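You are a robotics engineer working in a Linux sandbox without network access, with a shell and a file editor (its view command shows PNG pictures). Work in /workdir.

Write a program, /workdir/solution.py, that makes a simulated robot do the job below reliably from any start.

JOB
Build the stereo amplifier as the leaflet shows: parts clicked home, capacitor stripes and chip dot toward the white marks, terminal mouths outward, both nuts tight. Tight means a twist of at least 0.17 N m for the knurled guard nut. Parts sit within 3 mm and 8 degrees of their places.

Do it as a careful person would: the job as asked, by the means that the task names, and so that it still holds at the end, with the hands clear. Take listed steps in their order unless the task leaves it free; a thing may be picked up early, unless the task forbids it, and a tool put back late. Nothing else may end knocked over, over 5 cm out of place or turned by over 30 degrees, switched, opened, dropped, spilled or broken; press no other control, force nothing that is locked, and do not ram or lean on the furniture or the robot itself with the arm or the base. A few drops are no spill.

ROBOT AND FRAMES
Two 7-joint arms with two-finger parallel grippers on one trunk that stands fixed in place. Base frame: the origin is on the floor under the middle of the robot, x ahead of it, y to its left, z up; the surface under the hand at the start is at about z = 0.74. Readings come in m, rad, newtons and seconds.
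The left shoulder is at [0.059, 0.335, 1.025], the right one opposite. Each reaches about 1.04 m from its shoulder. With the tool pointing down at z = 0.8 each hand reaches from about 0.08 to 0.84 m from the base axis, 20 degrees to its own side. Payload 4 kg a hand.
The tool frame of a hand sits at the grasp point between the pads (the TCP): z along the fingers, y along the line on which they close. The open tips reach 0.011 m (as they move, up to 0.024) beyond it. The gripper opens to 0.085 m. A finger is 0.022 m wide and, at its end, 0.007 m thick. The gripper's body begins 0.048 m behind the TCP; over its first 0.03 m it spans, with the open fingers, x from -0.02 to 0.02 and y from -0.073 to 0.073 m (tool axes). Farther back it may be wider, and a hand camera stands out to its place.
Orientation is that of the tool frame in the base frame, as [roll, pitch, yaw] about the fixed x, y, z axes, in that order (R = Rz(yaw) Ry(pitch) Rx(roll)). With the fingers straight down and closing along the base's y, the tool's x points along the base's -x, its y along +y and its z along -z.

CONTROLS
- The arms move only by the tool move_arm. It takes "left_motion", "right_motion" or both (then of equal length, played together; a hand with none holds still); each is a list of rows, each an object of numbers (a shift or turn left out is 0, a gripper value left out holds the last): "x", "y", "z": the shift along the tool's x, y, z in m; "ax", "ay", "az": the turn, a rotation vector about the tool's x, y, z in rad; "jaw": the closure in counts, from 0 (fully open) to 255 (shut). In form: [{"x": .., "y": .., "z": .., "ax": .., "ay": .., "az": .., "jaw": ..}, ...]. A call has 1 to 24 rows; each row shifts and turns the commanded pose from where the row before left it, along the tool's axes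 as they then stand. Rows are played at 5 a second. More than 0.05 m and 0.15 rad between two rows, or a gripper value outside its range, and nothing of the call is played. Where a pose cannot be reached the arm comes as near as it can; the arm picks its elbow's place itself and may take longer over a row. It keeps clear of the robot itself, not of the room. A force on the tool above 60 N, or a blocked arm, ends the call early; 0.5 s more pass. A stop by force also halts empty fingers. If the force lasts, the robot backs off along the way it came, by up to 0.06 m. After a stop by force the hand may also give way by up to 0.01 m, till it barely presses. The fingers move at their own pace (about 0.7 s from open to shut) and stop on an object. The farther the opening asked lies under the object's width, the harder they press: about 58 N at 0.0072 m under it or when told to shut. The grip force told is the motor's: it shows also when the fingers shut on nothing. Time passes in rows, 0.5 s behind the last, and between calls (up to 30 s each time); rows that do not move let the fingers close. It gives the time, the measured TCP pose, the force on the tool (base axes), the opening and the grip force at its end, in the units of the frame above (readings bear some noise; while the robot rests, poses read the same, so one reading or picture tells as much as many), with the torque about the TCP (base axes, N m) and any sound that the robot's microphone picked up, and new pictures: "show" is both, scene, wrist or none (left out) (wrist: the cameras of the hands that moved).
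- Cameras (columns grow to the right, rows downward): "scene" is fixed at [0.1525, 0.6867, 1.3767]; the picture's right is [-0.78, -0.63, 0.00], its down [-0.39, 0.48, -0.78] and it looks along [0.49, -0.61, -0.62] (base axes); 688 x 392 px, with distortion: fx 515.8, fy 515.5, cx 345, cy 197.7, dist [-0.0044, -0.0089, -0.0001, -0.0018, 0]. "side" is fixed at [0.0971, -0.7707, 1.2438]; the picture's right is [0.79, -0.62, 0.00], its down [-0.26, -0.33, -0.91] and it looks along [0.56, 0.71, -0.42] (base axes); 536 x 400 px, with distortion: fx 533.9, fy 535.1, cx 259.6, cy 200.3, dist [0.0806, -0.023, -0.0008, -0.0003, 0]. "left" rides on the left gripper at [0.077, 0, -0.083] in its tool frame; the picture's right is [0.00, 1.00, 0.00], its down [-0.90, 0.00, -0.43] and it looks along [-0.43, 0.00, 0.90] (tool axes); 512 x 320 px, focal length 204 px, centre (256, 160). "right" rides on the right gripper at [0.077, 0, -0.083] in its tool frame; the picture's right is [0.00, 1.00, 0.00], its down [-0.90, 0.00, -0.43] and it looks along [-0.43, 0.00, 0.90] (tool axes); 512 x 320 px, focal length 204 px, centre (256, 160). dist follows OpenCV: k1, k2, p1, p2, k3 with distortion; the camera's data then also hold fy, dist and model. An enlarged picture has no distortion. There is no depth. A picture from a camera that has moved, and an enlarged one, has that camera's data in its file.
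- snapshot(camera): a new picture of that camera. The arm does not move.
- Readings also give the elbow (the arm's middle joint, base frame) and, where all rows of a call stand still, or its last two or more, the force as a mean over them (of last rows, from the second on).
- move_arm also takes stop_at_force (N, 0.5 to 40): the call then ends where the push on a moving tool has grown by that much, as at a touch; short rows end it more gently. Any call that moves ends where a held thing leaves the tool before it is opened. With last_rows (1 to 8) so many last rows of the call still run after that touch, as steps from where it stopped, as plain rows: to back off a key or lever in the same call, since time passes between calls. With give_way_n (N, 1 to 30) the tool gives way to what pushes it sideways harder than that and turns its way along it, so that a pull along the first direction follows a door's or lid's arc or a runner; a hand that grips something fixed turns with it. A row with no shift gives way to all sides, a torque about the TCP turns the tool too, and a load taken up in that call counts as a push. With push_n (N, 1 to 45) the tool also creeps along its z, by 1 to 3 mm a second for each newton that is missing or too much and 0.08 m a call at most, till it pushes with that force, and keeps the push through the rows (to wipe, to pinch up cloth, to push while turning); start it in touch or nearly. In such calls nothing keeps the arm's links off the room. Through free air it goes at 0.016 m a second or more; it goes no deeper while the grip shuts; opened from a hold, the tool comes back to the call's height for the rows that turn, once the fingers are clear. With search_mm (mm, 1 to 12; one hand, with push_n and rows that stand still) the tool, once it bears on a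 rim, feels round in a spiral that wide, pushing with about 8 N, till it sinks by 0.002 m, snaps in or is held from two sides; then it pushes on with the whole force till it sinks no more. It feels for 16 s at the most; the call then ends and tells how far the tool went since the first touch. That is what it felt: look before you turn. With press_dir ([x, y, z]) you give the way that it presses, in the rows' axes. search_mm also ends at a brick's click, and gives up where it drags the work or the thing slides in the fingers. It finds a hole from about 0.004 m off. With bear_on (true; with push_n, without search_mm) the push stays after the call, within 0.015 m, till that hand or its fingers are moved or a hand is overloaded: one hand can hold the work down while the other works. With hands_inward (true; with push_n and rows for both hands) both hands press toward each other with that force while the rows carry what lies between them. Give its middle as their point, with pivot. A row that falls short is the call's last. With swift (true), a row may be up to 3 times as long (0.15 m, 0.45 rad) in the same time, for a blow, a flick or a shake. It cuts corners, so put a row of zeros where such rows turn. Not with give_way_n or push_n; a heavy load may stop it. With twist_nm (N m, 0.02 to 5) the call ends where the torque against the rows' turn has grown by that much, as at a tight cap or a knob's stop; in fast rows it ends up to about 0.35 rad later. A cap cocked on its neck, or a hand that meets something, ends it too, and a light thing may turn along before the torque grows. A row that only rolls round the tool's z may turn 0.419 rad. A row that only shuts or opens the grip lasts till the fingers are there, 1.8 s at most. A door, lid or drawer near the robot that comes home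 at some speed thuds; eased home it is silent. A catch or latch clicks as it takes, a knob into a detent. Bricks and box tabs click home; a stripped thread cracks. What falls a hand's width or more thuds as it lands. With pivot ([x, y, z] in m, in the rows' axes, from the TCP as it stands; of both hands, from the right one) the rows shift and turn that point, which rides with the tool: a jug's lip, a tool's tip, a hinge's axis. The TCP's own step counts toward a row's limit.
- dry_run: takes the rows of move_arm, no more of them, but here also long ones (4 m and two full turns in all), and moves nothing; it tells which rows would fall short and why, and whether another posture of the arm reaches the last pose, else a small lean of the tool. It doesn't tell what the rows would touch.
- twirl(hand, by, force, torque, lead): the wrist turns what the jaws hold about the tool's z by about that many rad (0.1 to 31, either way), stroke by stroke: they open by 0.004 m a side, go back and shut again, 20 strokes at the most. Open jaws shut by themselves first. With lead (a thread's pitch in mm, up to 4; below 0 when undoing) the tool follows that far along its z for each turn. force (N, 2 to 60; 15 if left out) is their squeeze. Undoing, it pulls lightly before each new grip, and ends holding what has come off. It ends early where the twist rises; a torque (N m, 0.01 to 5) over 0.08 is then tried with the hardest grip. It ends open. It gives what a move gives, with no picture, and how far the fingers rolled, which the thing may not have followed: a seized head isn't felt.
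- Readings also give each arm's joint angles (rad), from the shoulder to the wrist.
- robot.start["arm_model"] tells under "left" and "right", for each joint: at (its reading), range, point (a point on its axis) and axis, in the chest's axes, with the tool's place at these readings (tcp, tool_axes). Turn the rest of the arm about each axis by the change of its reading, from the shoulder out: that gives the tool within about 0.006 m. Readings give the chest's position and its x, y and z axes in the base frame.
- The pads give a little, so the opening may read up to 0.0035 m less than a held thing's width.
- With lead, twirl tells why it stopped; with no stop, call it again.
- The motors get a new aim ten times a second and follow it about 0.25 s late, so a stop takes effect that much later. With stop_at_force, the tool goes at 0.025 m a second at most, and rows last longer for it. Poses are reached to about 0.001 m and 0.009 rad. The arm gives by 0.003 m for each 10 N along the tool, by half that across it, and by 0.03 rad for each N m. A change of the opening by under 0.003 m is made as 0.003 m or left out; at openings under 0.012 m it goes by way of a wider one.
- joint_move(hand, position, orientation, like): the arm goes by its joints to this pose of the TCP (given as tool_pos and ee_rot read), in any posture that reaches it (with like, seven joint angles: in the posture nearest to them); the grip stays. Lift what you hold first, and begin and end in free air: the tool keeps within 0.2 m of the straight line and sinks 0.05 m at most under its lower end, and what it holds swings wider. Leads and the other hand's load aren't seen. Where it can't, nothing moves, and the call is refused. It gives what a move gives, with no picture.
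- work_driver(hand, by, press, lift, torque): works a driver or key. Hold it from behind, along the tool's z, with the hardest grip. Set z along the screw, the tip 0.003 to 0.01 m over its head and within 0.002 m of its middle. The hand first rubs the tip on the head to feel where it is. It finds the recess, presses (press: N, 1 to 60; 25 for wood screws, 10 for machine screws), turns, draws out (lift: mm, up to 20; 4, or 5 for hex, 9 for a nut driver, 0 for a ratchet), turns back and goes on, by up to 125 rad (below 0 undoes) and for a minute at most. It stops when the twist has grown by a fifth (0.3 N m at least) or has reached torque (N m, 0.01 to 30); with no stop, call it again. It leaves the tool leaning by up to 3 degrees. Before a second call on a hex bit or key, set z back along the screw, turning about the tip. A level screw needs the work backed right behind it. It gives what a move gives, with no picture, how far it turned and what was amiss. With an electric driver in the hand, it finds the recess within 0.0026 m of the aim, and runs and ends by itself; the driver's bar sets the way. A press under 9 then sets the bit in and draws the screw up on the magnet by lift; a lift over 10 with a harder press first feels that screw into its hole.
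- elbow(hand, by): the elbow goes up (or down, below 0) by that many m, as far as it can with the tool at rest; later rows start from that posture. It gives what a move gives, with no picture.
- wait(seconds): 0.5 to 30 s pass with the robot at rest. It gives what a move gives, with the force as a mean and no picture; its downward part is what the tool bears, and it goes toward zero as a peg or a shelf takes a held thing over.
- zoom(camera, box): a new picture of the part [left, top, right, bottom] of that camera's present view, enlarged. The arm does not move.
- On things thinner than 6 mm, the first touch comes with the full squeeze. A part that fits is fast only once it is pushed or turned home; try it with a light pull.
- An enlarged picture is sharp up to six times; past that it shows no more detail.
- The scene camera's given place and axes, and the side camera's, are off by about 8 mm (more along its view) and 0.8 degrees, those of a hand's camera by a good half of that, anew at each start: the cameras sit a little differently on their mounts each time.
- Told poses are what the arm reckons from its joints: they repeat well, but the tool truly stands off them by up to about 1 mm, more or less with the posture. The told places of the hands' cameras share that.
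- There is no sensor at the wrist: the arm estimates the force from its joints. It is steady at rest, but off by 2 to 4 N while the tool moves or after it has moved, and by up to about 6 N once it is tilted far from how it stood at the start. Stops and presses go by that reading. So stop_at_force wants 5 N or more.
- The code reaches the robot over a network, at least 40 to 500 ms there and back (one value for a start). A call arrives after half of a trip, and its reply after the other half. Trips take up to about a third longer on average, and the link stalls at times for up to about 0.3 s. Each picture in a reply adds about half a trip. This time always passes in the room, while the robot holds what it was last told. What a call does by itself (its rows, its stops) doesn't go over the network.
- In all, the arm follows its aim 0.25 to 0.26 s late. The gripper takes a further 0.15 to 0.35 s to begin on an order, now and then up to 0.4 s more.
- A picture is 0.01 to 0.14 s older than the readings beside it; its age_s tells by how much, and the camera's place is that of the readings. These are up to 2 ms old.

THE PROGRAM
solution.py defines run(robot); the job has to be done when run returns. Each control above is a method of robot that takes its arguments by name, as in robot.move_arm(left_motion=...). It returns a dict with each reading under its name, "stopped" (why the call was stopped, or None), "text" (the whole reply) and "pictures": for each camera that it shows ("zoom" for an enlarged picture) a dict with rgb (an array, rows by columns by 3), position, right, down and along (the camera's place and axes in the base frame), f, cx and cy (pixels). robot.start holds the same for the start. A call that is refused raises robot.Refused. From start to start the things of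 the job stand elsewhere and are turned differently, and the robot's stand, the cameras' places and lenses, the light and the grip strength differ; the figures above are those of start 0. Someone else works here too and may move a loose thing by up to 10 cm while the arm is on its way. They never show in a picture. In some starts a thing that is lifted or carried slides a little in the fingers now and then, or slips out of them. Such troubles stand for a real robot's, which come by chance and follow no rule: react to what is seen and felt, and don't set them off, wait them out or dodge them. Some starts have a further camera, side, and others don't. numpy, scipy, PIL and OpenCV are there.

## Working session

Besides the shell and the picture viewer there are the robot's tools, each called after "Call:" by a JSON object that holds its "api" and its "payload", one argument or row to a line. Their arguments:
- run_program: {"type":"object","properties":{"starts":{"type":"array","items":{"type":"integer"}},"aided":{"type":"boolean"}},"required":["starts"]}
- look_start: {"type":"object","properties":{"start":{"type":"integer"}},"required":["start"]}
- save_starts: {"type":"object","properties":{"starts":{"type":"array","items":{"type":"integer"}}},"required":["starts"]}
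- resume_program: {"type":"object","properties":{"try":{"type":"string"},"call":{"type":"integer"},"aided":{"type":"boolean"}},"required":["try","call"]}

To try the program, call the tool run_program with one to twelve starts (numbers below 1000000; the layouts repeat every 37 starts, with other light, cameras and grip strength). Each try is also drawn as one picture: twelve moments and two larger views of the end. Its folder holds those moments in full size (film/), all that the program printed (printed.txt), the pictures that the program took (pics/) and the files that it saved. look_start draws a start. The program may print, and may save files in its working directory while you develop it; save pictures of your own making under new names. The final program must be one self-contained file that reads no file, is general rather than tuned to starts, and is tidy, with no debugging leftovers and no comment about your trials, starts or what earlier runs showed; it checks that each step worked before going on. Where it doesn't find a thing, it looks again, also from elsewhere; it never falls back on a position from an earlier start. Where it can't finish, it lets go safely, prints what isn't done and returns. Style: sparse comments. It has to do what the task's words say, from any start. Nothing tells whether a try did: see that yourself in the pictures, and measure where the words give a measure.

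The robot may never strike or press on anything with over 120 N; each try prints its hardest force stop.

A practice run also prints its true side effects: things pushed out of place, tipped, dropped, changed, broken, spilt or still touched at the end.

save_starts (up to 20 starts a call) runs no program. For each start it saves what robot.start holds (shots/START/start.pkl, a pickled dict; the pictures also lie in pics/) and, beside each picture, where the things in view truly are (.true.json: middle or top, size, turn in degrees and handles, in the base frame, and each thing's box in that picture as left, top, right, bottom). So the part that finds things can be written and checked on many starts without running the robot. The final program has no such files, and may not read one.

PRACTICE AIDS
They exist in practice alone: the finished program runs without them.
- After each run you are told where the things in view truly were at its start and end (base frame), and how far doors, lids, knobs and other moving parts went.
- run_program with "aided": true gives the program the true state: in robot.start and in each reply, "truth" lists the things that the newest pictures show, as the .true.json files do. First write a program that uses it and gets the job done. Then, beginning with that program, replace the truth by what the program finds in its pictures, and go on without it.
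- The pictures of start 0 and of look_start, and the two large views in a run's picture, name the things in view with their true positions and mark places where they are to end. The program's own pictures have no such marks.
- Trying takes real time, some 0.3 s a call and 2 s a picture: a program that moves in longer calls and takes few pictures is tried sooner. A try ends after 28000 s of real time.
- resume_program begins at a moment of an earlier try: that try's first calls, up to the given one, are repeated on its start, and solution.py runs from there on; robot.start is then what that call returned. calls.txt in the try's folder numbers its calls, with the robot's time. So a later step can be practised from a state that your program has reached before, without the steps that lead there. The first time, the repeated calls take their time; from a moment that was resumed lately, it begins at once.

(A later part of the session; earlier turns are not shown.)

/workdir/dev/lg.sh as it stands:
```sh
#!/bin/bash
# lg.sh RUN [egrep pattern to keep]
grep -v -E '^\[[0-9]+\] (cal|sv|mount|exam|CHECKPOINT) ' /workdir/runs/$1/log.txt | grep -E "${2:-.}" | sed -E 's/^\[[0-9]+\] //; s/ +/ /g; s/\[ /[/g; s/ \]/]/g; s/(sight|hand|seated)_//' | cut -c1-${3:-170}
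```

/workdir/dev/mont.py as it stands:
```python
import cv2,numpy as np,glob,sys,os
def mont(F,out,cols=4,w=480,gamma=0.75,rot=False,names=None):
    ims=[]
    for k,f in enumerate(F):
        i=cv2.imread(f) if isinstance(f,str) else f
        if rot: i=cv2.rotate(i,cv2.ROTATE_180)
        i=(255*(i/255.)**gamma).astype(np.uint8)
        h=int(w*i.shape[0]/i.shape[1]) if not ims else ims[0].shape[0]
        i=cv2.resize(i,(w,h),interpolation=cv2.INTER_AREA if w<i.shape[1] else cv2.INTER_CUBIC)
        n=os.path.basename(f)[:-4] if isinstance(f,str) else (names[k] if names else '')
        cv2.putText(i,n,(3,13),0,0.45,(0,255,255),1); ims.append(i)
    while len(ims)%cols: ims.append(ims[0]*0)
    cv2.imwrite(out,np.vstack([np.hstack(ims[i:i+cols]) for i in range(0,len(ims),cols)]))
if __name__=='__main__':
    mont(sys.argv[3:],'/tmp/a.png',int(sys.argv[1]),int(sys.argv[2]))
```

Call:
{"api": "run_program", "payload": {
  "starts": [7,12,18,20,24,28,29,32]
}}

```text
start 7: the program ran to its end; ended at 1824 s after 1050 calls; force stops 0; side effects: none; picture: runs/016_start7/film.png
truly, at the start (base frame, m): amplifier chassis middle [0.621, 0.1, 0.787], turned -90.0 degrees; spacer sleeve middle [0.456, -0.061, 0.761], turned -29.0 degrees; spacer sleeve middle [0.49, 0.06, 0.761], turned 166.0 degrees; heat sink middle [0.479, 0.452, 0.751], turned -111.0 degrees; guard plate middle [0.756, 0.1, 0.762], turned -90.0 degrees; amplifier chip middle [0.79, 0.313, 0.754], turned 147.0 degrees; relay middle [0.865, 0.355, 0.748], turned -143.0 degrees; blade fuse middle [0.474, 0.165, 0.743], turned 56.0 degrees; smoothing capacitor middle [0.75, 0.359, 0.759], turned 97.0 degrees; output choke middle [0.83, 0.421, 0.747], turned 59.0 degrees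; terminal block middle [0.639, -0.346, 0.747], turned -111.0 degrees; small tone knob middle [0.521, -0.281, 0.748], turned -17.0 degrees; knurled guard nut middle [0.574, -0.326, 0.746], turned 24.0 degrees; smoothing capacitor middle [0.732, 0.55, 0.751], turned -105.0 degrees; output choke middle [0.627, 0.292, 0.755], turned -167.0 degrees; terminal block middle [0.866, -0.148, 0.747], turned 153.0 degrees
truly, at the end (base frame, m): amplifier chassis middle [0.621, 0.1, 0.787], turned -90.0 degrees; spacer sleeve middle [0.669, -0.043, 0.789], turned -144.0 degrees; spacer sleeve middle [0.669, 0.151, 0.789], turned 8.0 degrees; heat sink middle [0.669, 0.055, 0.794], turned -90.0 degrees; guard plate middle [0.67, 0.054, 0.812], turned -90.0 degrees; amplifier chip middle [0.669, 0.054, 0.777], turned -89.0 degrees; relay middle [0.621, 0.055, 0.778], turned -90.0 degrees; blade fuse middle [0.621, 0.14, 0.778], turned 90.0 degrees; smoothing capacitor middle [0.669, 0.115, 0.787], turned -90.0 degrees; output choke middle [0.621, 0.013, 0.777], turned 0.0 degrees; terminal block middle [0.571, -0.035, 0.779], turned -89.0 degrees; small tone knob middle [0.571, 0.079, 0.783], turned -17.0 degrees; knurled guard nut middle [0.669, -0.043, 0.821], turned 43.0 degrees; smoothing capacitor middle [0.669, -0.007, 0.787], turned -90.0 degrees; output choke middle [0.621, 0.097, 0.777], turned -180.0 degrees; terminal block middle [0.621, -0.035, 0.779], turned -90.0 degrees
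doubts []

start 12: the program ran to its end; ended at 1770 s after 1038 calls; force stops 0; side effects: none; picture: runs/016_start12/film.png
truly, at the start (base frame, m): amplifier chassis middle [0.571, 0.15, 0.787], turned -90.0 degrees; spacer sleeve middle [0.559, -0.105, 0.769], turned -116.0 degrees; spacer sleeve middle [0.637, -0.128, 0.769], turned 64.0 degrees; heat sink middle [0.738, 0.485, 0.759], turned -42.0 degrees; guard plate middle [0.706, 0.15, 0.762], turned -90.0 degrees; amplifier chip middle [0.776, 0.567, 0.746], turned 35.0 degrees; relay middle [0.421, 0.348, 0.748], turned 61.0 degrees; blade fuse middle [0.678, 0.389, 0.751], turned 10.0 degrees; smoothing capacitor middle [0.702, 0.329, 0.759], turned -83.0 degrees; output choke middle [0.662, 0.558, 0.747], turned -37.0 degrees; terminal block middle [0.58, -0.043, 0.755], turned -31.0 degrees; small tone knob middle [0.792, -0.144, 0.748], turned 35.0 degrees; knurled guard nut middle [0.86, -0.119, 0.746], turned -145.0 degrees; smoothing capacitor middle [0.509, 0.535, 0.751], turned -16.0 degrees; output choke middle [0.604, 0.607, 0.747], turned 172.0 degrees; terminal block middle [0.69, -0.148, 0.755], turned 28.0 degrees
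truly, at the end (base frame, m): amplifier chassis middle [0.571, 0.15, 0.787], turned -90.0 degrees; spacer sleeve middle [0.62, 0.201, 0.789], turned 114.0 degrees; spacer sleeve middle [0.619, 0.007, 0.789], turned -110.0 degrees; heat sink middle [0.62, 0.104, 0.794], turned -90.0 degrees; guard plate middle [0.62, 0.105, 0.812], turned 90.0 degrees; amplifier chip middle [0.619, 0.104, 0.777], turned -90.0 degrees; relay middle [0.571, 0.105, 0.778], turned -90.0 degrees; blade fuse middle [0.571, 0.189, 0.778], turned 90.0 degrees; smoothing capacitor middle [0.619, 0.165, 0.787], turned -90.0 degrees; output choke middle [0.571, 0.147, 0.777], turned 0.0 degrees; terminal block middle [0.571, 0.015, 0.779], turned -90.0 degrees; small tone knob middle [0.521, 0.129, 0.783], turned 99.0 degrees; knurled guard nut middle [0.619, 0.007, 0.821], turned -175.0 degrees; smoothing capacitor middle [0.619, 0.043, 0.787], turned -89.0 degrees; output choke middle [0.571, 0.063, 0.777], turned 0.0 degrees; terminal block middle [0.521, 0.015, 0.779], turned -89.0 degrees
doubts []

start 18: the program ran to its end; ended at 1836 s after 1129 calls; force stops 0; side effects: none; picture: runs/016_start18/film.png
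truly, at the start (base frame, m): amplifier chassis middle [0.571, 0.05, 0.787], turned -90.0 degrees; spacer sleeve middle [0.703, -0.094, 0.769], turned -56.0 degrees; spacer sleeve middle [0.735, -0.285, 0.769], turned 130.0 degrees; heat sink middle [0.336, 0.374, 0.751], turned 14.0 degrees; guard plate middle [0.706, 0.05, 0.762], turned -90.0 degrees; amplifier chip middle [0.667, 0.297, 0.754], turned -10.0 degrees; relay middle [0.635, 0.321, 0.756], turned -98.0 degrees; blade fuse middle [0.524, 0.34, 0.751], turned 165.0 degrees; smoothing capacitor middle [0.355, 0.21, 0.751], turned 33.0 degrees; output choke middle [0.725, 0.342, 0.755], turned 44.0 degrees; terminal block middle [0.352, -0.076, 0.747], turned -94.0 degrees; small tone knob middle [0.547, -0.164, 0.756], turned -164.0 degrees; knurled guard nut middle [0.569, -0.279, 0.754], turned 149.0 degrees; smoothing capacitor middle [0.484, 0.301, 0.759], turned -18.0 degrees; output choke middle [0.601, 0.261, 0.755], turned -105.0 degrees; terminal block middle [0.48, -0.25, 0.755], turned -180.0 degrees
truly, at the end (base frame, m): amplifier chassis middle [0.572, 0.05, 0.787], turned -90.0 degrees; spacer sleeve middle [0.62, 0.102, 0.789], turned 8.0 degrees; spacer sleeve middle [0.621, -0.093, 0.789], turned 111.0 degrees; heat sink middle [0.62, 0.005, 0.794], turned 90.0 degrees; guard plate middle [0.62, 0.005, 0.812], turned -90.0 degrees; amplifier chip middle [0.62, 0.004, 0.777], turned -90.0 degrees; relay middle [0.572, 0.005, 0.778], turned -90.0 degrees; blade fuse middle [0.572, 0.089, 0.778], turned 90.0 degrees; smoothing capacitor middle [0.62, 0.065, 0.787], turned -90.0 degrees; output choke middle [0.572, -0.037, 0.777], turned 0.0 degrees; terminal block middle [0.573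, -0.085, 0.779], turned -90.0 degrees; small tone knob middle [0.522, 0.079, 0.783], turned 115.0 degrees; knurled guard nut middle [0.621, -0.093, 0.821], turned -169.0 degrees; smoothing capacitor middle [0.62, -0.057, 0.787], turned -90.0 degrees; output choke middle [0.572, 0.047, 0.777], turned 0.0 degrees; terminal block middle [0.523, -0.085, 0.779], turned -88.0 degrees
doubts []

start 20: the program ran to its end; ended at 2026 s after 1077 calls; force stops 0; side effects: none; picture: runs/016_start20/film.png
truly, at the start (base frame, m): amplifier chassis middle [0.582, 0.088, 0.787], turned -90.0 degrees; spacer sleeve middle [0.556, -0.124, 0.769], turned -155.0 degrees; spacer sleeve middle [0.601, -0.132, 0.769], turned -119.0 degrees; heat sink middle [0.549, 0.297, 0.759], turned -170.0 degrees; guard plate middle [0.717, 0.088, 0.762], turned -90.0 degrees; amplifier chip middle [0.756, 0.426, 0.754], turned -78.0 degrees; relay middle [0.425, 0.173, 0.748], turned -158.0 degrees; blade fuse middle [0.582, 0.422, 0.751], turned -113.0 degrees; smoothing capacitor middle [0.716, 0.27, 0.759], turned -99.0 degrees; output choke middle [0.838, 0.356, 0.747], turned -134.0 degrees; terminal block middle [0.455, 0.016, 0.747], turned -131.0 degrees; small tone knob middle [0.44, -0.029, 0.748], turned 27.0 degrees; knurled guard nut middle [0.532, -0.23, 0.754], turned 162.0 degrees; smoothing capacitor middle [0.635, 0.352, 0.759], turned -58.0 degrees; output choke middle [0.433, 0.46, 0.747], turned 61.0 degrees; terminal block middle [0.829, -0.291, 0.747], turned 142.0 degrees
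truly, at the end (base frame, m): amplifier chassis middle [0.583, 0.088, 0.787], turned -90.0 degrees; spacer sleeve middle [0.63, -0.056, 0.789], turned -21.0 degrees; spacer sleeve middle [0.631, 0.138, 0.789], turned -111.0 degrees; heat sink middle [0.631, 0.042, 0.794], turned -90.0 degrees; guard plate middle [0.631, 0.041, 0.812], turned -90.0 degrees; amplifier chip middle [0.631, 0.042, 0.776], turned -90.0 degrees; relay middle [0.583, 0.042, 0.778], turned 90.0 degrees; blade fuse middle [0.583, 0.126, 0.778], turned 90.0 degrees; smoothing capacitor middle [0.631, 0.103, 0.787], turned -90.0 degrees; output choke middle [0.583, 0.085, 0.777], turned 0.0 degrees; terminal block middle [0.583, -0.047, 0.779], turned -90.0 degrees; small tone knob middle [0.533, 0.117, 0.783], turned 140.0 degrees; knurled guard nut middle [0.631, -0.055, 0.821], turned -149.0 degrees; smoothing capacitor middle [0.631, -0.019, 0.787], turned -89.0 degrees; output choke middle [0.583, 0.001, 0.777], turned 180.0 degrees; terminal block middle [0.533, -0.047, 0.779], turned -90.0 degrees
doubts []

start 24: the program ran to its end; ended at 2319 s after 1342 calls; force stops 0; side effects: none; picture: runs/016_start24/film.png
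truly, at the start (base frame, m): amplifier chassis middle [0.621, 0.0, 0.787], turned -90.0 degrees; spacer sleeve middle [0.499, -0.057, 0.761], turned -88.0 degrees; spacer sleeve middle [0.838, -0.327, 0.761], turned 55.0 degrees; heat sink middle [0.477, 0.199, 0.751], turned 31.0 degrees; guard plate middle [0.756, 0.0, 0.762], turned -90.0 degrees; amplifier chip middle [0.512, 0.414, 0.746], turned -168.0 degrees; relay middle [0.497, 0.072, 0.748], turned -28.0 degrees; blade fuse middle [0.766, 0.282, 0.751], turned 42.0 degrees; smoothing capacitor middle [0.444, 0.416, 0.751], turned 15.0 degrees; output choke middle [0.65, 0.44, 0.747], turned 131.0 degrees; terminal block middle [0.699, -0.295, 0.755], turned -168.0 degrees; small tone knob middle [0.768, -0.358, 0.756], turned 75.0 degrees; knurled guard nut middle [0.616, -0.431, 0.746], turned -85.0 degrees; smoothing capacitor middle [0.628, 0.218, 0.759], turned 133.0 degrees; output choke middle [0.559, 0.198, 0.755], turned 150.0 degrees; terminal block middle [0.819, -0.442, 0.747], turned 73.0 degrees
truly, at the end (base frame, m): amplifier chassis middle [0.62, 0.0, 0.787], turned -90.0 degrees; spacer sleeve middle [0.669, 0.05, 0.789], turned 161.0 degrees; spacer sleeve middle [0.668, -0.144, 0.789], turned -160.0 degrees; heat sink middle [0.669, -0.046, 0.794], turned 89.0 degrees; guard plate middle [0.668, -0.047, 0.812], turned -91.0 degrees; amplifier chip middle [0.668, -0.047, 0.777], turned -91.0 degrees; relay middle [0.62, -0.045, 0.778], turned 90.0 degrees; blade fuse middle [0.621, 0.039, 0.778], turned 90.0 degrees; smoothing capacitor middle [0.668, -0.108, 0.787], turned -91.0 degrees; output choke middle [0.62, -0.087, 0.777], turned -1.0 degrees; terminal block middle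 [0.619, -0.135, 0.779], turned -90.0 degrees; small tone knob middle [0.57, -0.021, 0.783], turned 167.0 degrees; knurled guard nut middle [0.667, -0.144, 0.821], turned -73.0 degrees; smoothing capacitor middle [0.669, 0.014, 0.787], turned -90.0 degrees; output choke middle [0.62, -0.003, 0.777], turned 90.0 degrees; terminal block middle [0.569, -0.135, 0.779], turned -90.0 degrees
doubts []

start 28: the program ran to its end; ended at 1814 s after 1098 calls; force stops 0; side effects: none; picture: runs/016_start28/film.png
truly, at the start (base frame, m): amplifier chassis middle [0.571, 0.05, 0.787], turned -90.0 degrees; spacer sleeve middle [0.723, -0.348, 0.761], turned 71.0 degrees; spacer sleeve middle [0.356, -0.08, 0.761], turned -24.0 degrees; heat sink middle [0.622, 0.496, 0.751], turned -163.0 degrees; guard plate middle [0.706, 0.05, 0.762], turned -90.0 degrees; amplifier chip middle [0.639, 0.282, 0.754], turned 4.0 degrees; relay middle [0.619, 0.378, 0.756], turned -1.0 degrees; blade fuse middle [0.527, 0.323, 0.751], turned -41.0 degrees; smoothing capacitor middle [0.724, 0.275, 0.759], turned 143.0 degrees; output choke middle [0.43, 0.12, 0.747], turned -100.0 degrees; terminal block middle [0.399, -0.104, 0.747], turned 95.0 degrees; small tone knob middle [0.375, -0.343, 0.748], turned 107.0 degrees; knurled guard nut middle [0.362, -0.159, 0.746], turned -99.0 degrees; smoothing capacitor middle [0.597, 0.264, 0.759], turned 40.0 degrees; output choke middle [0.543, 0.367, 0.755], turned 89.0 degrees; terminal block middle [0.719, -0.12, 0.755], turned -172.0 degrees
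truly, at the end (base frame, m): amplifier chassis middle [0.571, 0.05, 0.787], turned -90.0 degrees; spacer sleeve middle [0.619, -0.093, 0.789], turned 114.0 degrees; spacer sleeve middle [0.618, 0.101, 0.789], turned 136.0 degrees; heat sink middle [0.618, 0.004, 0.794], turned -90.0 degrees; guard plate middle [0.619, 0.005, 0.812], turned -90.0 degrees; amplifier chip middle [0.619, 0.004, 0.777], turned -90.0 degrees; relay middle [0.571, 0.005, 0.778], turned 90.0 degrees; blade fuse middle [0.571, 0.09, 0.778], turned 90.0 degrees; smoothing capacitor middle [0.619, -0.057, 0.787], turned -90.0 degrees; output choke middle [0.571, 0.047, 0.777], turned 90.0 degrees; terminal block middle [0.521, -0.085, 0.779], turned -90.0 degrees; small tone knob middle [0.521, 0.029, 0.783], turned 31.0 degrees; knurled guard nut middle [0.619, -0.093, 0.821], turned -119.0 degrees; smoothing capacitor middle [0.619, 0.065, 0.787], turned -90.0 degrees; output choke middle [0.571, -0.037, 0.777], turned -90.0 degrees; terminal block middle [0.571, -0.085, 0.779], turned -90.0 degrees
doubts []

start 29: the program ran to its end; ended at 1235 s after 813 calls; force stops 0; side effects: none; picture: runs/016_start29/film.png
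truly, at the start (base frame, m): amplifier chassis middle [0.621, -0.05, 0.787], turned -90.0 degrees; spacer sleeve middle [0.718, -0.363, 0.769], turned 29.0 degrees; spacer sleeve middle [0.863, -0.312, 0.761], turned -25.0 degrees; heat sink middle [0.767, 0.284, 0.759], turned 59.0 degrees; guard plate middle [0.756, -0.05, 0.762], turned -90.0 degrees; amplifier chip middle [0.542, 0.149, 0.754], turned 37.0 degrees; relay middle [0.688, 0.385, 0.748], turned 104.0 degrees; blade fuse middle [0.832, 0.211, 0.743], turned 2.0 degrees; smoothing capacitor middle [0.767, 0.15, 0.759], turned 96.0 degrees; output choke middle [0.765, 0.226, 0.755], turned 77.0 degrees; terminal block middle [0.592, -0.253, 0.755], turned -180.0 degrees; small tone knob middle [0.535, -0.292, 0.756], turned 173.0 degrees; knurled guard nut middle [0.471, -0.099, 0.746], turned 109.0 degrees; smoothing capacitor middle [0.481, 0.339, 0.751], turned 113.0 degrees; output choke middle [0.703, 0.169, 0.755], turned 145.0 degrees; terminal block middle [0.678, -0.355, 0.755], turned 118.0 degrees
truly, at the end (base frame, m): amplifier chassis middle [0.621, -0.05, 0.787], turned -90.0 degrees; spacer sleeve middle [0.718, -0.363, 0.769], turned 29.0 degrees; spacer sleeve middle [0.863, -0.312, 0.761], turned -25.0 degrees; heat sink middle [0.767, 0.284, 0.759], turned 59.0 degrees; guard plate middle [0.756, -0.05, 0.762], turned -90.0 degrees; amplifier chip middle [0.542, 0.149, 0.754], turned 37.0 degrees; relay middle [0.621, -0.095, 0.778], turned -90.0 degrees; blade fuse middle [0.889, 0.241, 0.743], turned 3.0 degrees; smoothing capacitor middle [0.767, 0.15, 0.759], turned 96.0 degrees; output choke middle [0.765, 0.226, 0.755], turned 77.0 degrees; terminal block middle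 [0.592, -0.253, 0.755], turned -180.0 degrees; small tone knob middle [0.535, -0.292, 0.756], turned 173.0 degrees; knurled guard nut middle [0.471, -0.099, 0.746], turned 109.0 degrees; smoothing capacitor middle [0.481, 0.339, 0.751], turned 113.0 degrees; output choke middle [0.703, 0.169, 0.755], turned 145.0 degrees; terminal block middle [0.678, -0.355, 0.755], turned 118.0 degrees
^^^^^^^^^^^^^
  File "solution.py", line 2237, in build_in
    raise Stuck(f"the {kind.name} couldn't be put in: {trouble}")
<run_path>.Stuck: the fuse couldn't be put in: the fuse has been drawn out

doubts []

start 32: the program ran to its end; ended at 2067 s after 1040 calls; force stops 0; side effects: none; picture: runs/016_start32/film.png
truly, at the start (base frame, m): amplifier chassis middle [0.621, -0.05, 0.787], turned -90.0 degrees; spacer sleeve middle [0.585, -0.469, 0.761], turned 60.0 degrees; spacer sleeve middle [0.653, -0.277, 0.769], turned -38.0 degrees; heat sink middle [0.571, 0.174, 0.759], turned -16.0 degrees; guard plate middle [0.756, -0.05, 0.762], turned -90.0 degrees; amplifier chip middle [0.908, 0.218, 0.746], turned 18.0 degrees; relay middle [0.666, 0.389, 0.748], turned -177.0 degrees; blade fuse middle [0.584, 0.267, 0.751], turned -94.0 degrees; smoothing capacitor middle [0.483, -0.001, 0.751], turned 100.0 degrees; output choke middle [0.724, 0.376, 0.747], turned -92.0 degrees; terminal block middle [0.656, -0.515, 0.747], turned 12.0 degrees; small tone knob middle [0.713, -0.304, 0.756], turned -73.0 degrees; knurled guard nut middle [0.624, -0.366, 0.754], turned 102.0 degrees; smoothing capacitor middle [0.769, 0.189, 0.759], turned 141.0 degrees; output choke middle [0.771, 0.084, 0.755], turned -90.0 degrees; terminal block middle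 [0.448, -0.219, 0.747], turned -19.0 degrees
truly, at the end (base frame, m): amplifier chassis middle [0.621, -0.051, 0.787], turned -90.0 degrees; spacer sleeve middle [0.669, -0.194, 0.789], turned -125.0 degrees; spacer sleeve middle [0.67, 0.0, 0.789], turned 7.0 degrees; heat sink middle [0.67, -0.096, 0.794], turned -90.0 degrees; guard plate middle [0.669, -0.097, 0.812], turned -90.0 degrees; amplifier chip middle [0.669, -0.097, 0.777], turned -90.0 degrees; relay middle [0.621, -0.096, 0.778], turned 90.0 degrees; blade fuse middle [0.621, -0.012, 0.778], turned 90.0 degrees; smoothing capacitor middle [0.669, -0.036, 0.787], turned -90.0 degrees; output choke middle [0.621, -0.138, 0.777], turned -90.0 degrees; terminal block middle [0.571, -0.186, 0.779], turned -90.0 degrees; small tone knob middle [0.571, -0.022, 0.783], turned 102.0 degrees; knurled guard nut middle [0.669, -0.194, 0.821], turned 134.0 degrees; smoothing capacitor middle [0.669, -0.158, 0.787], turned -90.0 degrees; output choke middle [0.621, -0.054, 0.777], turned 180.0 degrees; terminal block middle [0.621, -0.186, 0.779], turned -90.0 degrees
doubts []
```

```bash
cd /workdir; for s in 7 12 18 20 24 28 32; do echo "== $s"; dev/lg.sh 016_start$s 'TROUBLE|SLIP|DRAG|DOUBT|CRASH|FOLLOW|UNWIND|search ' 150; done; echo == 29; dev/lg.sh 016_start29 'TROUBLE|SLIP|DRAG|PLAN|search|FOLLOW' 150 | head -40
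```

```text
== 7
search ['relay', 'fuse', 'chip', 'terminal', 'choke', 'capacitor', 'heat sink', 'sleeve', 'nut', 'volume knob', 'tone knob'] None
UNWIND left [0.2 1.1 0.7 0.8 -0.7 1.4 -2.] -0.64
UNWIND left [0.7 1.2 0.8 0.6 -0.6 1.6 -1.9] -0.75
UNWIND right [0.4 0.7 1.8 1.9 -0.7 1.5 -1.] -1.06
UNWIND left [0.6 1. 0.8 0.9 -0.7 1.4 -1.6] -0.65
DOUBTS []
== 12
search ['relay', 'fuse', 'chip', 'terminal', 'choke', 'capacitor', 'heat sink', 'sleeve', 'nut', 'volume knob', 'tone knob'] None
UNWIND left [0.1 0.9 0.9 1.5 -0.7 1.1 1.2] -0.66
TROUBLE Gone the fingers didn't close on the terminal as they should [117. -251.5 6.7]
search ['terminal'] [0.1 -0.3 -0.]
DOUBTS []
== 18
search ['relay', 'fuse', 'chip', 'terminal', 'choke', 'capacitor', 'heat sink', 'sleeve', 'nut', 'volume knob', 'tone knob'] None
UNWIND left [0.2 1.1 0.8 0.8 -0.7 1.4 -1.2] -0.73
UNWIND right [0.3 1.1 0.8 1. -1. 1.3 -0.3] -0.70
UNWIND left [1.2 0.7 0.7 2.1 -0. -0.1 2.5] -0.44
UNWIND left [-0.1 1.4 -1.1 1.5 0.2 0.9 1.7] 1.16
UNWIND left [0.8 1. 0.9 1.1 -0.8 1.3 -1.6] -0.76
UNWIND left [-0.6 1.4 -1.1 1.6 0.3 1.1 1.8] 1.16
FOLLOW [1.4 -0.8 -12.1 2.1 3.4 -1.5] [-3.5 -2.9 19.] [0.5 0.9 0.2 1.1 -0.2 1.1 -1.3] 
TROUBLE Blocked the right hand didn't get where it should [48.3 -97.6 84.1]
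search ['sleeve', 'nut', 'tone knob'] [0. -0.1 0.1]
TROUBLE Gone the volume knob isn't where it was [97.9 -281.4 52.3]
search ['volume knob'] [0.1 -0.3 -0.]
DOUBTS []
== 20
UNWIND left [2.6 -0.4 2.1 1.5 0.4 1.4 2.6] 0.46
search ['relay', 'fuse', 'chip', 'terminal', 'choke', 'capacitor', 'heat sink', 'sleeve', 'nut', 'volume knob', 'tone knob'] None
UNWIND right [0.4 0.5 1.6 1.9 -0.5 1.3 -0.9] -0.72
UNWIND right [0.8 1. 0.8 0.9 -0.7 1.3 -1.7] -0.64
TROUBLE Gone the nut isn't where it was [-53.1 -271.9 58.9]
search ['nut'] [-0.1 -0.3 -0.]
TROUBLE Shifted the board isn't where it was [-49.4 24.8 52.4]
DOUBTS []
== 24
search ['relay', 'fuse', 'chip', 'terminal', 'choke', 'capacitor', 'heat sink', 'sleeve', 'nut', 'volume knob', 'tone knob'] None
UNWIND left [0.7 1.1 0.8 0.9 -0.9 1.4 -1.6] -0.68
UNWIND left [-0.4 1.4 -1.1 1.4 0.2 1.2 1.8] 1.13
TROUBLE Trouble the capacitor sits askew [38.6 -27.1 102.3]
SLIP left [-122. -9.5 70.6] 3.20 12.80 stopped in row 2 (left hand): the held thing left the tool; the commanded pose is now the measured one
TROUBLE Gone the part slipped out [-122. -9.5 70.6]
search ['sleeve'] [-0.1 -0. 0.1]
FOLLOW [0.1 1.3 -10.7 -9.1 1.2 4.3] [-6.6 -3.6 18.4] [0.2 1. -0.3 1. 0.3 1.2 1.4] 
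TROUBLE Blocked the right hand didn't get where it should [48.7 -96.7 83.3]
search ['sleeve', 'nut', 'volume knob'] [0. -0.1 0.1]
TROUBLE Gone the nut isn't where it was [-7.3 -385. 46.6]
search ['nut'] [-0. -0.4 -0.]
TROUBLE Gone the tone knob isn't where it was [-3.4 -283.7 55.9]
search ['tone knob'] [-0. -0.3 -0.]
DOUBTS []
== 28
search ['relay', 'fuse', 'chip', 'terminal', 'choke', 'capacitor', 'heat sink', 'sleeve', 'nut', 'volume knob', 'tone knob'] None
UNWIND right [0.6 0.9 -0.6 1.5 -2. -0.9 -1.7] 0.44
UNWIND left [0.7 1. 0.8 1.1 -0.7 1.3 -1.6] -0.65
TROUBLE Gone the nut isn't where it was [112.1 -169. 57.2]
search ['nut'] [0.1 -0.2 -0.]
DOUBTS []
== 32
search ['relay', 'fuse', 'chip', 'terminal', 'choke', 'capacitor', 'heat sink', 'sleeve', 'nut', 'volume knob', 'tone knob'] None
UNWIND left [0.8 1.3 0.8 1. -0.1 0.8 -0.5] -0.75
DRAG chip [286.5 313.9 -22.] [-34.6 20. 0.]
TROUBLE Gone the chip has been drawn out [249.5 335.7 10.7]
search ['chip'] [0.3 0.3 -0.]
DRAG chip [253.2 334. -21.9] [-38.6 10.4 0.]
TROUBLE Gone the chip has been drawn out [214.3 344.3 12.2]
search ['chip'] [0.3 0.3 -0.]
DOUBTS []
== 29
search ['relay', 'fuse', 'chip', 'terminal', 'choke', 'capacitor', 'heat sink', 'sleeve', 'nut', 'volume knob', 'tone knob'] None
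== PLAN relay left 10 10 1.97 True [66.9 481.4 -20.5] [0. 1. 2.]
DRAG fuse [211.5 306.6 -25.] [28.3 28.3 0.]
TROUBLE Gone the fuse has been drawn out [240.5 338.1 3.9]
search ['fuse'] [0.2 0.3 -0.]
DRAG fuse [237.9 334.8 -24.8] [40. 0. 0.]
TROUBLE Gone the fuse has been drawn out [274.5 326.7 2.2]
search ['fuse'] [0.2 0.3 -0.]
DRAG fuse [277.9 334.7 -24.7] [-40. 0. 0.]
TROUBLE Gone the fuse has been drawn out [235. 326.7 2.]
search ['fuse'] [0.3 0.3 -0.]
DRAG fuse [238.1 334.5 -24.9] [40. 0. 0.]
TROUBLE Gone the fuse has been drawn out [274.7 325.9 2.]
search ['fuse'] [0.2 0.3 -0.]
DRAG fuse [278.2 333.5 -24.7] [-40. 0. 0.]
TROUBLE Gone the fuse has been drawn out [232.9 326.4 2.2]
search ['fuse'] [0.3 0.3 -0.]
DRAG fuse [237.1 333.2 -24.6] [-34.6 -20. 0.]
TROUBLE Gone the fuse has been drawn out [200.9 315. 4.9]
search ['fuse'] [0.2 0.3 -0.]
DRAG fuse [201.9 313.3 -25.] [34.6 20. 0.]
TROUBLE Gone the fuse has been drawn out [235.4 333.3 4.4]
search ['fuse'] [0.2 0.3 -0.]
DRAG fuse [237.3 333.3 -24.9] [-34.6 -20. 0.]
TROUBLE Gone the fuse has been drawn out [203.8 317.4 4.6]
search ['fuse'] [0.2 0.3 -0.]
DRAG fuse [202.6 314. -25.1] [34.6 20. 0.]
TROUBLE Gone the fuse has been drawn out [235.6 334.8 4.5]
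search ['fuse'] [0.2 0.3 -0.]
DRAG fuse [235.4 334.2 -24.6] [-34.6 -20. 0.]
TROUBLE Gone the fuse has been drawn out [201.2 318.3 4.7]
search ['fuse'] [0.2 0.3 -0.]
DRAG fuse [199.6 313.9 -25.1] [34.6 20. 0.]
TROUBLE Gone the fuse has been drawn out [235.4 336.8 4.]
search ['fuse'] [0.2 0.3 -0.]
DRAG fuse [233.1 334.6 -25.2] [40. 0. 0.]
TROUBLE Gone the fuse has been drawn out [268. 326.9 2.2]
search ['fuse'] [0.2 0.3 -0.]
DRAG fuse [272.1 334.7 -24.8] [-40. 0. 0.]
TROUBLE Gone the fuse has been drawn out [226.1 326.9 2.3]
```

View /workdir/runs/016_start7/film.png

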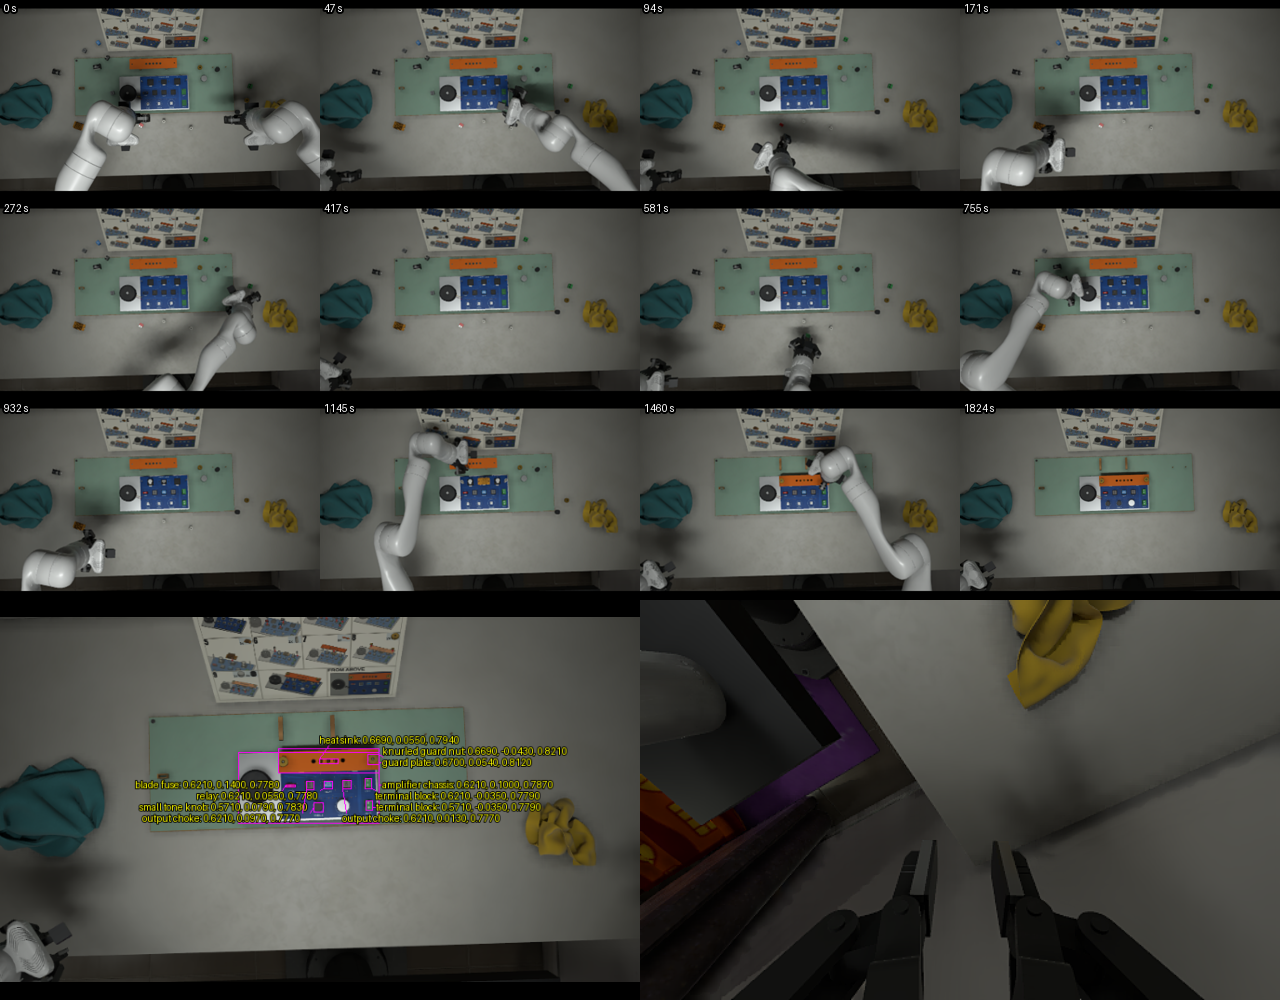

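```bash
cd /workdir; dev/lg.sh 016_start18 | grep -n -B22 -A22 'TROUBLE Blocked' | cut -c1-190
```

```text
277-board 0.70 262 [1.2 -0.1 1.3] [0. -0.1 0.1] 5.00
278-seated 004 0.83 43.10 [0.3 0.2 0.9] [-0. -0. 0.] True
279-CKPT p11 time 1007.00 cpu 50.01 MB 235
280-== PLAN sleeve right 10 10 2.43 True [163.2 -288. -1.4] [48. -97. 41.3]
281-sight 015 0.80 63.48 [0.2 -1.5 0.2] [0.5 -0. -0.8]
282- feel -0.84 [0. -0.2 1.5] False
283-down 24.07 [1. -0.2 -0.8] [0. -0.2 1.5]
284-grip 12.80 13.00 [0.7 1. 0.4] [0.7 -0. 0.5] 40.20
285-hand 030 0.55 0.55 0 [-0.9 -0.3 -0.5] -1.34 12.80
286-hand 031 0.46 0.47 11 [1.6 -0.1 3.3] -10.40 12.80
287-board 0.72 447 [1. -1.9 1.4] [0.1 -0.1 0.1] 0.00
288- feel 58.05 [-0.4 -0.7 1.6] True
289- feel 58.05 [-0.4 -1. 1.5] True
290-touch [-0.5 0.4 54.1] rim 59.00 [-0.4 -1. 1.5]
291- push 10 {'search_mm': 3} [43.2 -89.4 95.6] F [-0.5 -0.7 8.] the right tool went since the first touch: [-0.0008, 0.0015, -0.0101] | stopped in row 6 (right hand): it san
292- push 2 {} [43.2 -89.4 95.6] F [-0.8 0.3 2.6] 
293- feel 47.75 [0. -0.1 1.5] True
294-searched True [-1.3 2. 43.8]
295-pushed False [-1.3 2. 43.8]
296-board 0.82 283 [0.6 -1.3 1.1] [-0. 0. 0.1] 0.00
297-seated 005 0.88 40.20 [0.6 -0. 2.2] [-0.1 -0.1 0.] True
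298-FOLLOW [1.4 -0.8 -12.1 2.1 3.4 -1.5] [-3.5 -2.9 19.] [0.5 0.9 0.2 1.1 -0.2 1.1 -1.3] 
299:TROUBLE Blocked the right hand didn't get where it should [48.3 -97.6 84.1]
300-REFIND refind_001 [149.1 216.] 0.76 [2.4 -1.4 0. 0. 0. 0.] [1.1 -0.7 -0.1 0.1 -0.3 0.1]
301-search ['sleeve', 'nut', 'tone knob'] [0. -0.1 0.1]
302-changed [-32.7 -45.4 6.] 41.51 43.15 0.13
303-changed [116.2 -206.3 6.] 13.49 17.71 0.17
304-changed [51.6 -61.2 6.] 83.25 145.90 0.22
305-changed [62.2 56.5 6.] 22.47 34.03 0.60
306-changed [60.8 95. 6.] 16.42 26.03 0.35
307-changed [97.5 -19. 6.] 16.36 18.35 0.13
308-changed [65.5 -8. 6.] 69.94 215.62 0.17
309-changed [56.2 -100.9 6.] 24.65 32.87 0.31
310-== PLAN sleeve right 0 0 2.25 True [49.2 -97.4 21.2] [48. -97. 0.]
311-sight 016 0.86 47.46 [0.2 0.5 0.] [0.1 -0. 0.1]
312- feel -0.16 [1.6 0.1 0.7] False
313-down 26.95 [-0.8 -0.1 -0.2] [1.6 0.1 0.7]
314-grip 12.00 13.00 [-1.4 -0.8 0.5] [0.2 -0.9 0.4] 39.80
315-hand 032 0.72 0.72 0 [-0.7 -0.1 -0.7] 0.36 12.00
316-hand 033 0.69 0.69 0 [-0.1 -0. -0.] -0.10 12.00
317-board 0.81 562 [1.6 0.2 0.9] [-0.2 0.1 0.2] 0.00
318- feel 4.30 [-1.1 -0.2 1.9] True
319- feel 4.30 [-0.6 -0.2 1.5] True
320-touch [-0.6 -0.5 0.3] rim 59.00 [-0.6 -0.2 1.5]
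321-pushed False [-0.6 -0.5 0.3]
```

```bash
cd /workdir; dev/lg.sh 016_start24 | grep -n -B16 -A3 -E 'TROUBLE Blocked|askew' | cut -c1-190
```

```text
275-board 0.70 504 [-0.7 -0.6 0.7] [0. -0.2 0.1] 5.00
276- feel 7.56 [-0.4 -1.5 2.7] True
277- feel 7.56 [-1.3 -1.3 2.6] True
278-touch [-0.1 0.8 3.6] rim 3.80 [-1.3 -1.3 2.6]
279- push 10 {'search_mm': 3} [38.4 -66.5 41.2] F [-0.9 -1.6 10.1] the right tool went since the first touch: [-0.0083, -0.0045, 0.0]
280- push 2 {} [36.9 -64.2 41.4] F [-0.8 -1.2 4.] 
281- feel 7.37 [-1.4 0. 2.3] True
282-searched True [-10.2 -1.6 3.4]
283- push 14 {} [36.9 -64.2 41.4] F [-1.6 -0.2 11.9] 
284- push 25 {} [36.7 -64.2 41.4] F [-3.5 -0.6 24.1] 
285- push 2 {} [37.1 -64.2 41.4] F [-1.8 -0.2 8.] 
286-pushed False [-10.2 -1.6 3.4]
287-board 0.62 568 [-0.4 -0.6 0.8] [0.1 -0.1 0.1] 5.00
288-seated 005 0.34 -24.35 [2. -0.1 4.] [0.7 -16.8 -3.] False
289-board 0.76 475 [0.3 0.3 0.4] [0.1 0. 0.1] 0.00
290-seated 006 0.69 78.34 [-9.5 -3.6 3.8] [-0.1 -0.5 -3.6] False
291:TROUBLE Trouble the capacitor sits askew [38.6 -27.1 102.3]
292-== PLAN capacitor right 0 0 2.13 True [38.3 -64.6 22.5] [48. -61. 2.]
293-sight 015 0.80 79.30 [0.1 -0.3 0.1] [-0.3 -0.4 0.6]
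294- feel 0.22 [-0.9 -1.7 2.9] False
--
354-down 23.33 [0.4 0.2 -0.9] [-0.5 -0.5 3.]
355-grip 12.50 13.00 [-0.7 -1.1 1.1] [-0.2 0.4 0.1] 35.40
356-hand 037 0.40 0.51 9 [-2.4 0.1 5.6] -5.92 12.50
357-hand 038 0.65 0.65 0 [0.2 -0.3 0.1] -0.12 12.50
358-board 0.70 561 [-0. -0. -0.5] [0.1 -0. 0.] 5.00
359- feel 45.74 [-0.4 -2.1 2.1] True
360- feel 45.14 [-0.7 -2. 2.9] True
361-touch [-1.3 0.4 41.1] rim 59.00 [-0.7 -2. 2.9]
362- push 10 {'search_mm': 3} [45.2 -106.4 94.6] F [0.3 -0.3 10.1] the right tool went since the first touch: [-0.0018, 0.0, -0.0009] | stopped in row 6 (right hand): it sank
363- push 2 {} [45.5 -106.5 94.7] F [-0.9 -3.8 2.5] 
364- feel 44.34 [0.8 -3.4 2.3] True
365-searched True [-2.8 0.1 40.3]
366-pushed False [-2.8 0.1 40.3]
367-board 0.80 319 [-0.5 -0.3 -0.3] [-0. 0. -0.1] 0.00
368-seated 009 0.90 28.80 [-0.2 0.1 1.8] [0.1 -0.2 -0.] True
369-FOLLOW [0.1 1.3 -10.7 -9.1 1.2 4.3] [-6.6 -3.6 18.4] [0.2 1. -0.3 1. 0.3 1.2 1.4] 
370:TROUBLE Blocked the right hand didn't get where it should [48.7 -96.7 83.3]
371-REFIND refind_001 [148.7 215.5] 0.77 [1.6 -0.2 0. 0. 0. -0.1] [-0.1 0.1 -1. 0.1 -0.3 0.]
372-search ['sleeve', 'nut', 'volume knob'] [0. -0.1 0.1]
373-changed [54.9 -100.1 6.] 24.37 30.25 0.26
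```

```bash
cd /workdir/dev; cat sv.py; ./lg.sh 016_start24 | sed -n 262,276p; ./lg.sh 016_start24 | sed -n 292,312p;  ./lg.sh 016_start24 | sed -n 332,356p
```

```text
"""sv.py RUN name... : draw saved sight/hand/seated views with the stored pose"""
from dv import *
from mont import mont
import sys
KN={k.name:k for k in KIT}
def tile(path,r=.035):
    v=lview(path)
    if not hasattr(v,'name'): return [v.rgb[...,::-1]]
    k=KN[v.name]; pose=v.tool@v.held if 'hand_' in path else v.held; c=apply(pose,k.shape.middle); r=max(r,1.3*k.shape.radius)
    return [cv2.resize(draw(v,I,2,(c,r),.8),(300,300),interpolation=cv2.INTER_AREA) for I in ([],[(k.shape,pose)])]
if __name__=='__main__':
    T=[];N=[]
    for a in sys.argv[1:]:
        if 'start' in a: run=a
        else:
            t=tile(f'/workdir/runs/{run}/{a}.pkl'); T+=t; N+=[run[4:]+' '+a]*len(t)
    mont(T,'/tmp/a.png',4 if T[0].shape[1]==300 else 3,300 if T[0].shape[1]==300 else 420,1,names=N)
board 0.68 507 [-0.7 -0.7 0.6] [-0. 0.1 0.2] 5.00
 feel 7.51 [-1.5 -2.4 3.3] True
 feel 7.51 [-1.3 -1.7 2.4] True
touch [0.4 -0.3 3.5] rim 3.80 [-1.3 -1.7 2.4]
 push 10 {'search_mm': 3} [39.4 -61.7 41.8] F [-1.1 -2.1 9.1] the right tool went since the first touch: [-0.0085, 0.001, 0.0001]
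 push 2 {} [38.6 -57.8 41.6] F [-0.1 -4.4 3.5] 
 feel 7.45 [-1. -4.2 0.1] True
searched False [-8.7 4.3 3.4]
 push 14 {} [38.8 -58.3 41.6] F [-2.4 -4.8 13.1] 
 push 25 {} [38.8 -58.3 41.6] F [-2.3 -4.5 24.2] 
 push 2 {} [39.1 -58. 41.6] F [-0.6 -3.8 7.6] 
pushed False [-8.4 4.4 3.4]
hand 030 0.54 0.54 0 [-0.1 -0. -0.1] 0.32 21.80
board 0.70 504 [-0.7 -0.6 0.7] [0. -0.2 0.1] 5.00
 feel 7.56 [-0.4 -1.5 2.7] True
== PLAN capacitor right 0 0 2.13 True [38.3 -64.6 22.5] [48. -61. 2.]
sight 015 0.80 79.30 [0.1 -0.3 0.1] [-0.3 -0.4 0.6]
 feel 0.22 [-0.9 -1.7 2.9] False
down 12.79 [0.4 -0. 0.2] [-0.9 -1.7 2.9]
grip 22.10 22.00 [-0.5 -2.1 1.4] [0.6 -0.4 -0.3] 46.20
hand 031 0.78 0.78 0 [-0. -0.1 0.2] 0.05 22.10
hand 032 0.68 0.68 0 [0.1 0.1 0.1] 0.18 22.10
board 0.81 390 [-0.1 0.1 0.2] [0. 0. 0.] 0.00
 feel 5.26 [-1.5 0.7 2.1] True
 feel 4.76 [-1. -0.8 3.4] True
touch [-0.6 -0. 0.8] rim 3.80 [-1. -0.8 3.4]
 push 14 {} [47.2 -60.6 39.6] F [-1.7 -1.8 12.4] 
HEARD right heard: snap
 push 25 {} [46.7 -60.8 38.7] F [-3.1 -2.6 23.2] heard: snap
 push 2 {} [46.8 -60.7 38.7] F [-2.7 -2.2 8.4] 
pushed True [-1.2 -0.4 -0.4]
CKPT p9 time 1233.30 cpu 67.62 MB 235
== PLAN heat sink right 10 10 1.81 True [-144.2 245.2 -16.7] [48. 0. 15.]
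sight 016 0.82 96.56 [2.5 1.7 0.4] [-0.1 0. 0.1]
 feel -0.73 [-0.6 -0.5 2.5] False
down 9.52 [-0.2 0.1 -0.7] [-0.6 -0.5 2.5]
grip 12.80 13.00 [-0.1 -0.4 1.7] [0.2 -0. -0.1] 40.30
SLIP left [-122. -9.5 70.6] 3.20 12.80 stopped in row 2 (left hand): the held thing left the tool; the commanded pose is now the measured one
TROUBLE Gone the part slipped out [-122. -9.5 70.6]
search ['sleeve'] [-0.1 -0. 0.1]
== PLAN sleeve left 0 0 2.36 True [-121.7 -9.7 -4.2] [48. 97. 0.]
sight 018 0.94 79.26 [-2. -0.9 -0.1] [-0.3 -0. -0.]
 feel 0.80 [0. -1.2 1.6] False
down 26.59 [0.4 -0.2 0.8] [0. -1.2 1.6]
grip 12.50 13.00 [-1.2 0.7 0.9] [0.2 -0.3 -0.6] 39.30
hand 035 0.85 0.85 0 [-0.1 -0. -0.2] 0.04 12.50
hand 036 0.47 0.47 0 [-0. 0.2 0.] 0.03 12.50
board 0.74 663 [0.4 0.8 0.6] [0.1 -0.1 0.1] 0.00
 feel 5.73 [-0.7 -1.3 1.7] True
 feel 5.73 [-0.6 -1.1 1.1] True
touch [0.4 -0. 1.7] rim 59.00 [-0.6 -1.1 1.1]
pushed False [0.4 -0. 1.7]
board 0.77 388 [0.1 0.7 0.7] [-0. 0.1 0.1] 0.00
seated 008 0.85 40.61 [0.3 0.7 2.8] [-0.2 -0.2 -0.] True
CKPT p11 time 1370.30 cpu 74.84 MB 235
== PLAN sleeve right 20 20 2.86 True [214.5 -283.8 -8.1] [48. -97. 0.]
sight 019 0.76 41.34 [0. -0.5 -0.] [0.1 -0.1 2.6]
 feel -0.87 [-0.5 -0.5 3.] False
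down 23.33 [0.4 0.2 -0.9] [-0.5 -0.5 3.]
grip 12.50 13.00 [-0.7 -1.1 1.1] [-0.2 0.4 0.1] 35.40
hand 037 0.40 0.51 9 [-2.4 0.1 5.6] -5.92 12.50
```

```bash
cd /workdir/dev; ./lg.sh 016_start24 | sed -n 244,262p; python3 sv.py 016_start24 hand_028 hand_029 hand_030 hand_036 hand_037 hand_038 016_start18 hand_030 hand_031
```

```text
 feel -0.19 [0.5 -2.9 2.1] False
down 12.97 [-0.4 0.2 -0.2] [0.5 -2.9 2.1]
grip 22.10 22.00 [-0.6 -2.2 2.1] [-0. 0.5 0.8] 46.40
hand 027 0.80 0.80 0 [-0.4 0.1 -0.1] -0.10 22.10
hand 028 0.51 0.51 0 [-0. 0. 0.] 0.09 22.10
board 0.68 511 [-0.6 -0.5 0.6] [-0. 0.1 0.1] 5.00
 feel 7.58 [0.1 -1.7 3.6] True
 feel 7.58 [-0.5 -2. 1.7] True
touch [0.3 -0. 3.6] rim 3.80 [-0.5 -2. 1.7]
 push 10 {'search_mm': 3} [41.6 -67.8 41.8] F [-0.9 -2.7 9.4] the right tool went since the first touch: [-0.0058, -0.0059, 0.0002]
 push 2 {} [40.1 -67.5 42.7] F [0.3 -0.1 4.2] 
 feel 7.77 [-1.4 -0.2 2.7] True
searched False [-6.8 -5.5 3.8]
 push 14 {} [40.6 -67.7 41.8] F [-2.2 -1.2 13.] 
 push 25 {} [40.4 -67.8 41.7] F [-2. -1.6 23.9] 
 push 2 {} [40.8 -67.6 42.5] F [-0.8 -0.1 7.3] 
pushed False [-6.7 -5.6 4.4]
hand 029 0.51 0.51 0 [-0.1 0. -0.1] 0.21 21.80
board 0.68 507 [-0.7 -0.7 0.6] [-0. 0.1 0.2] 5.00
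```

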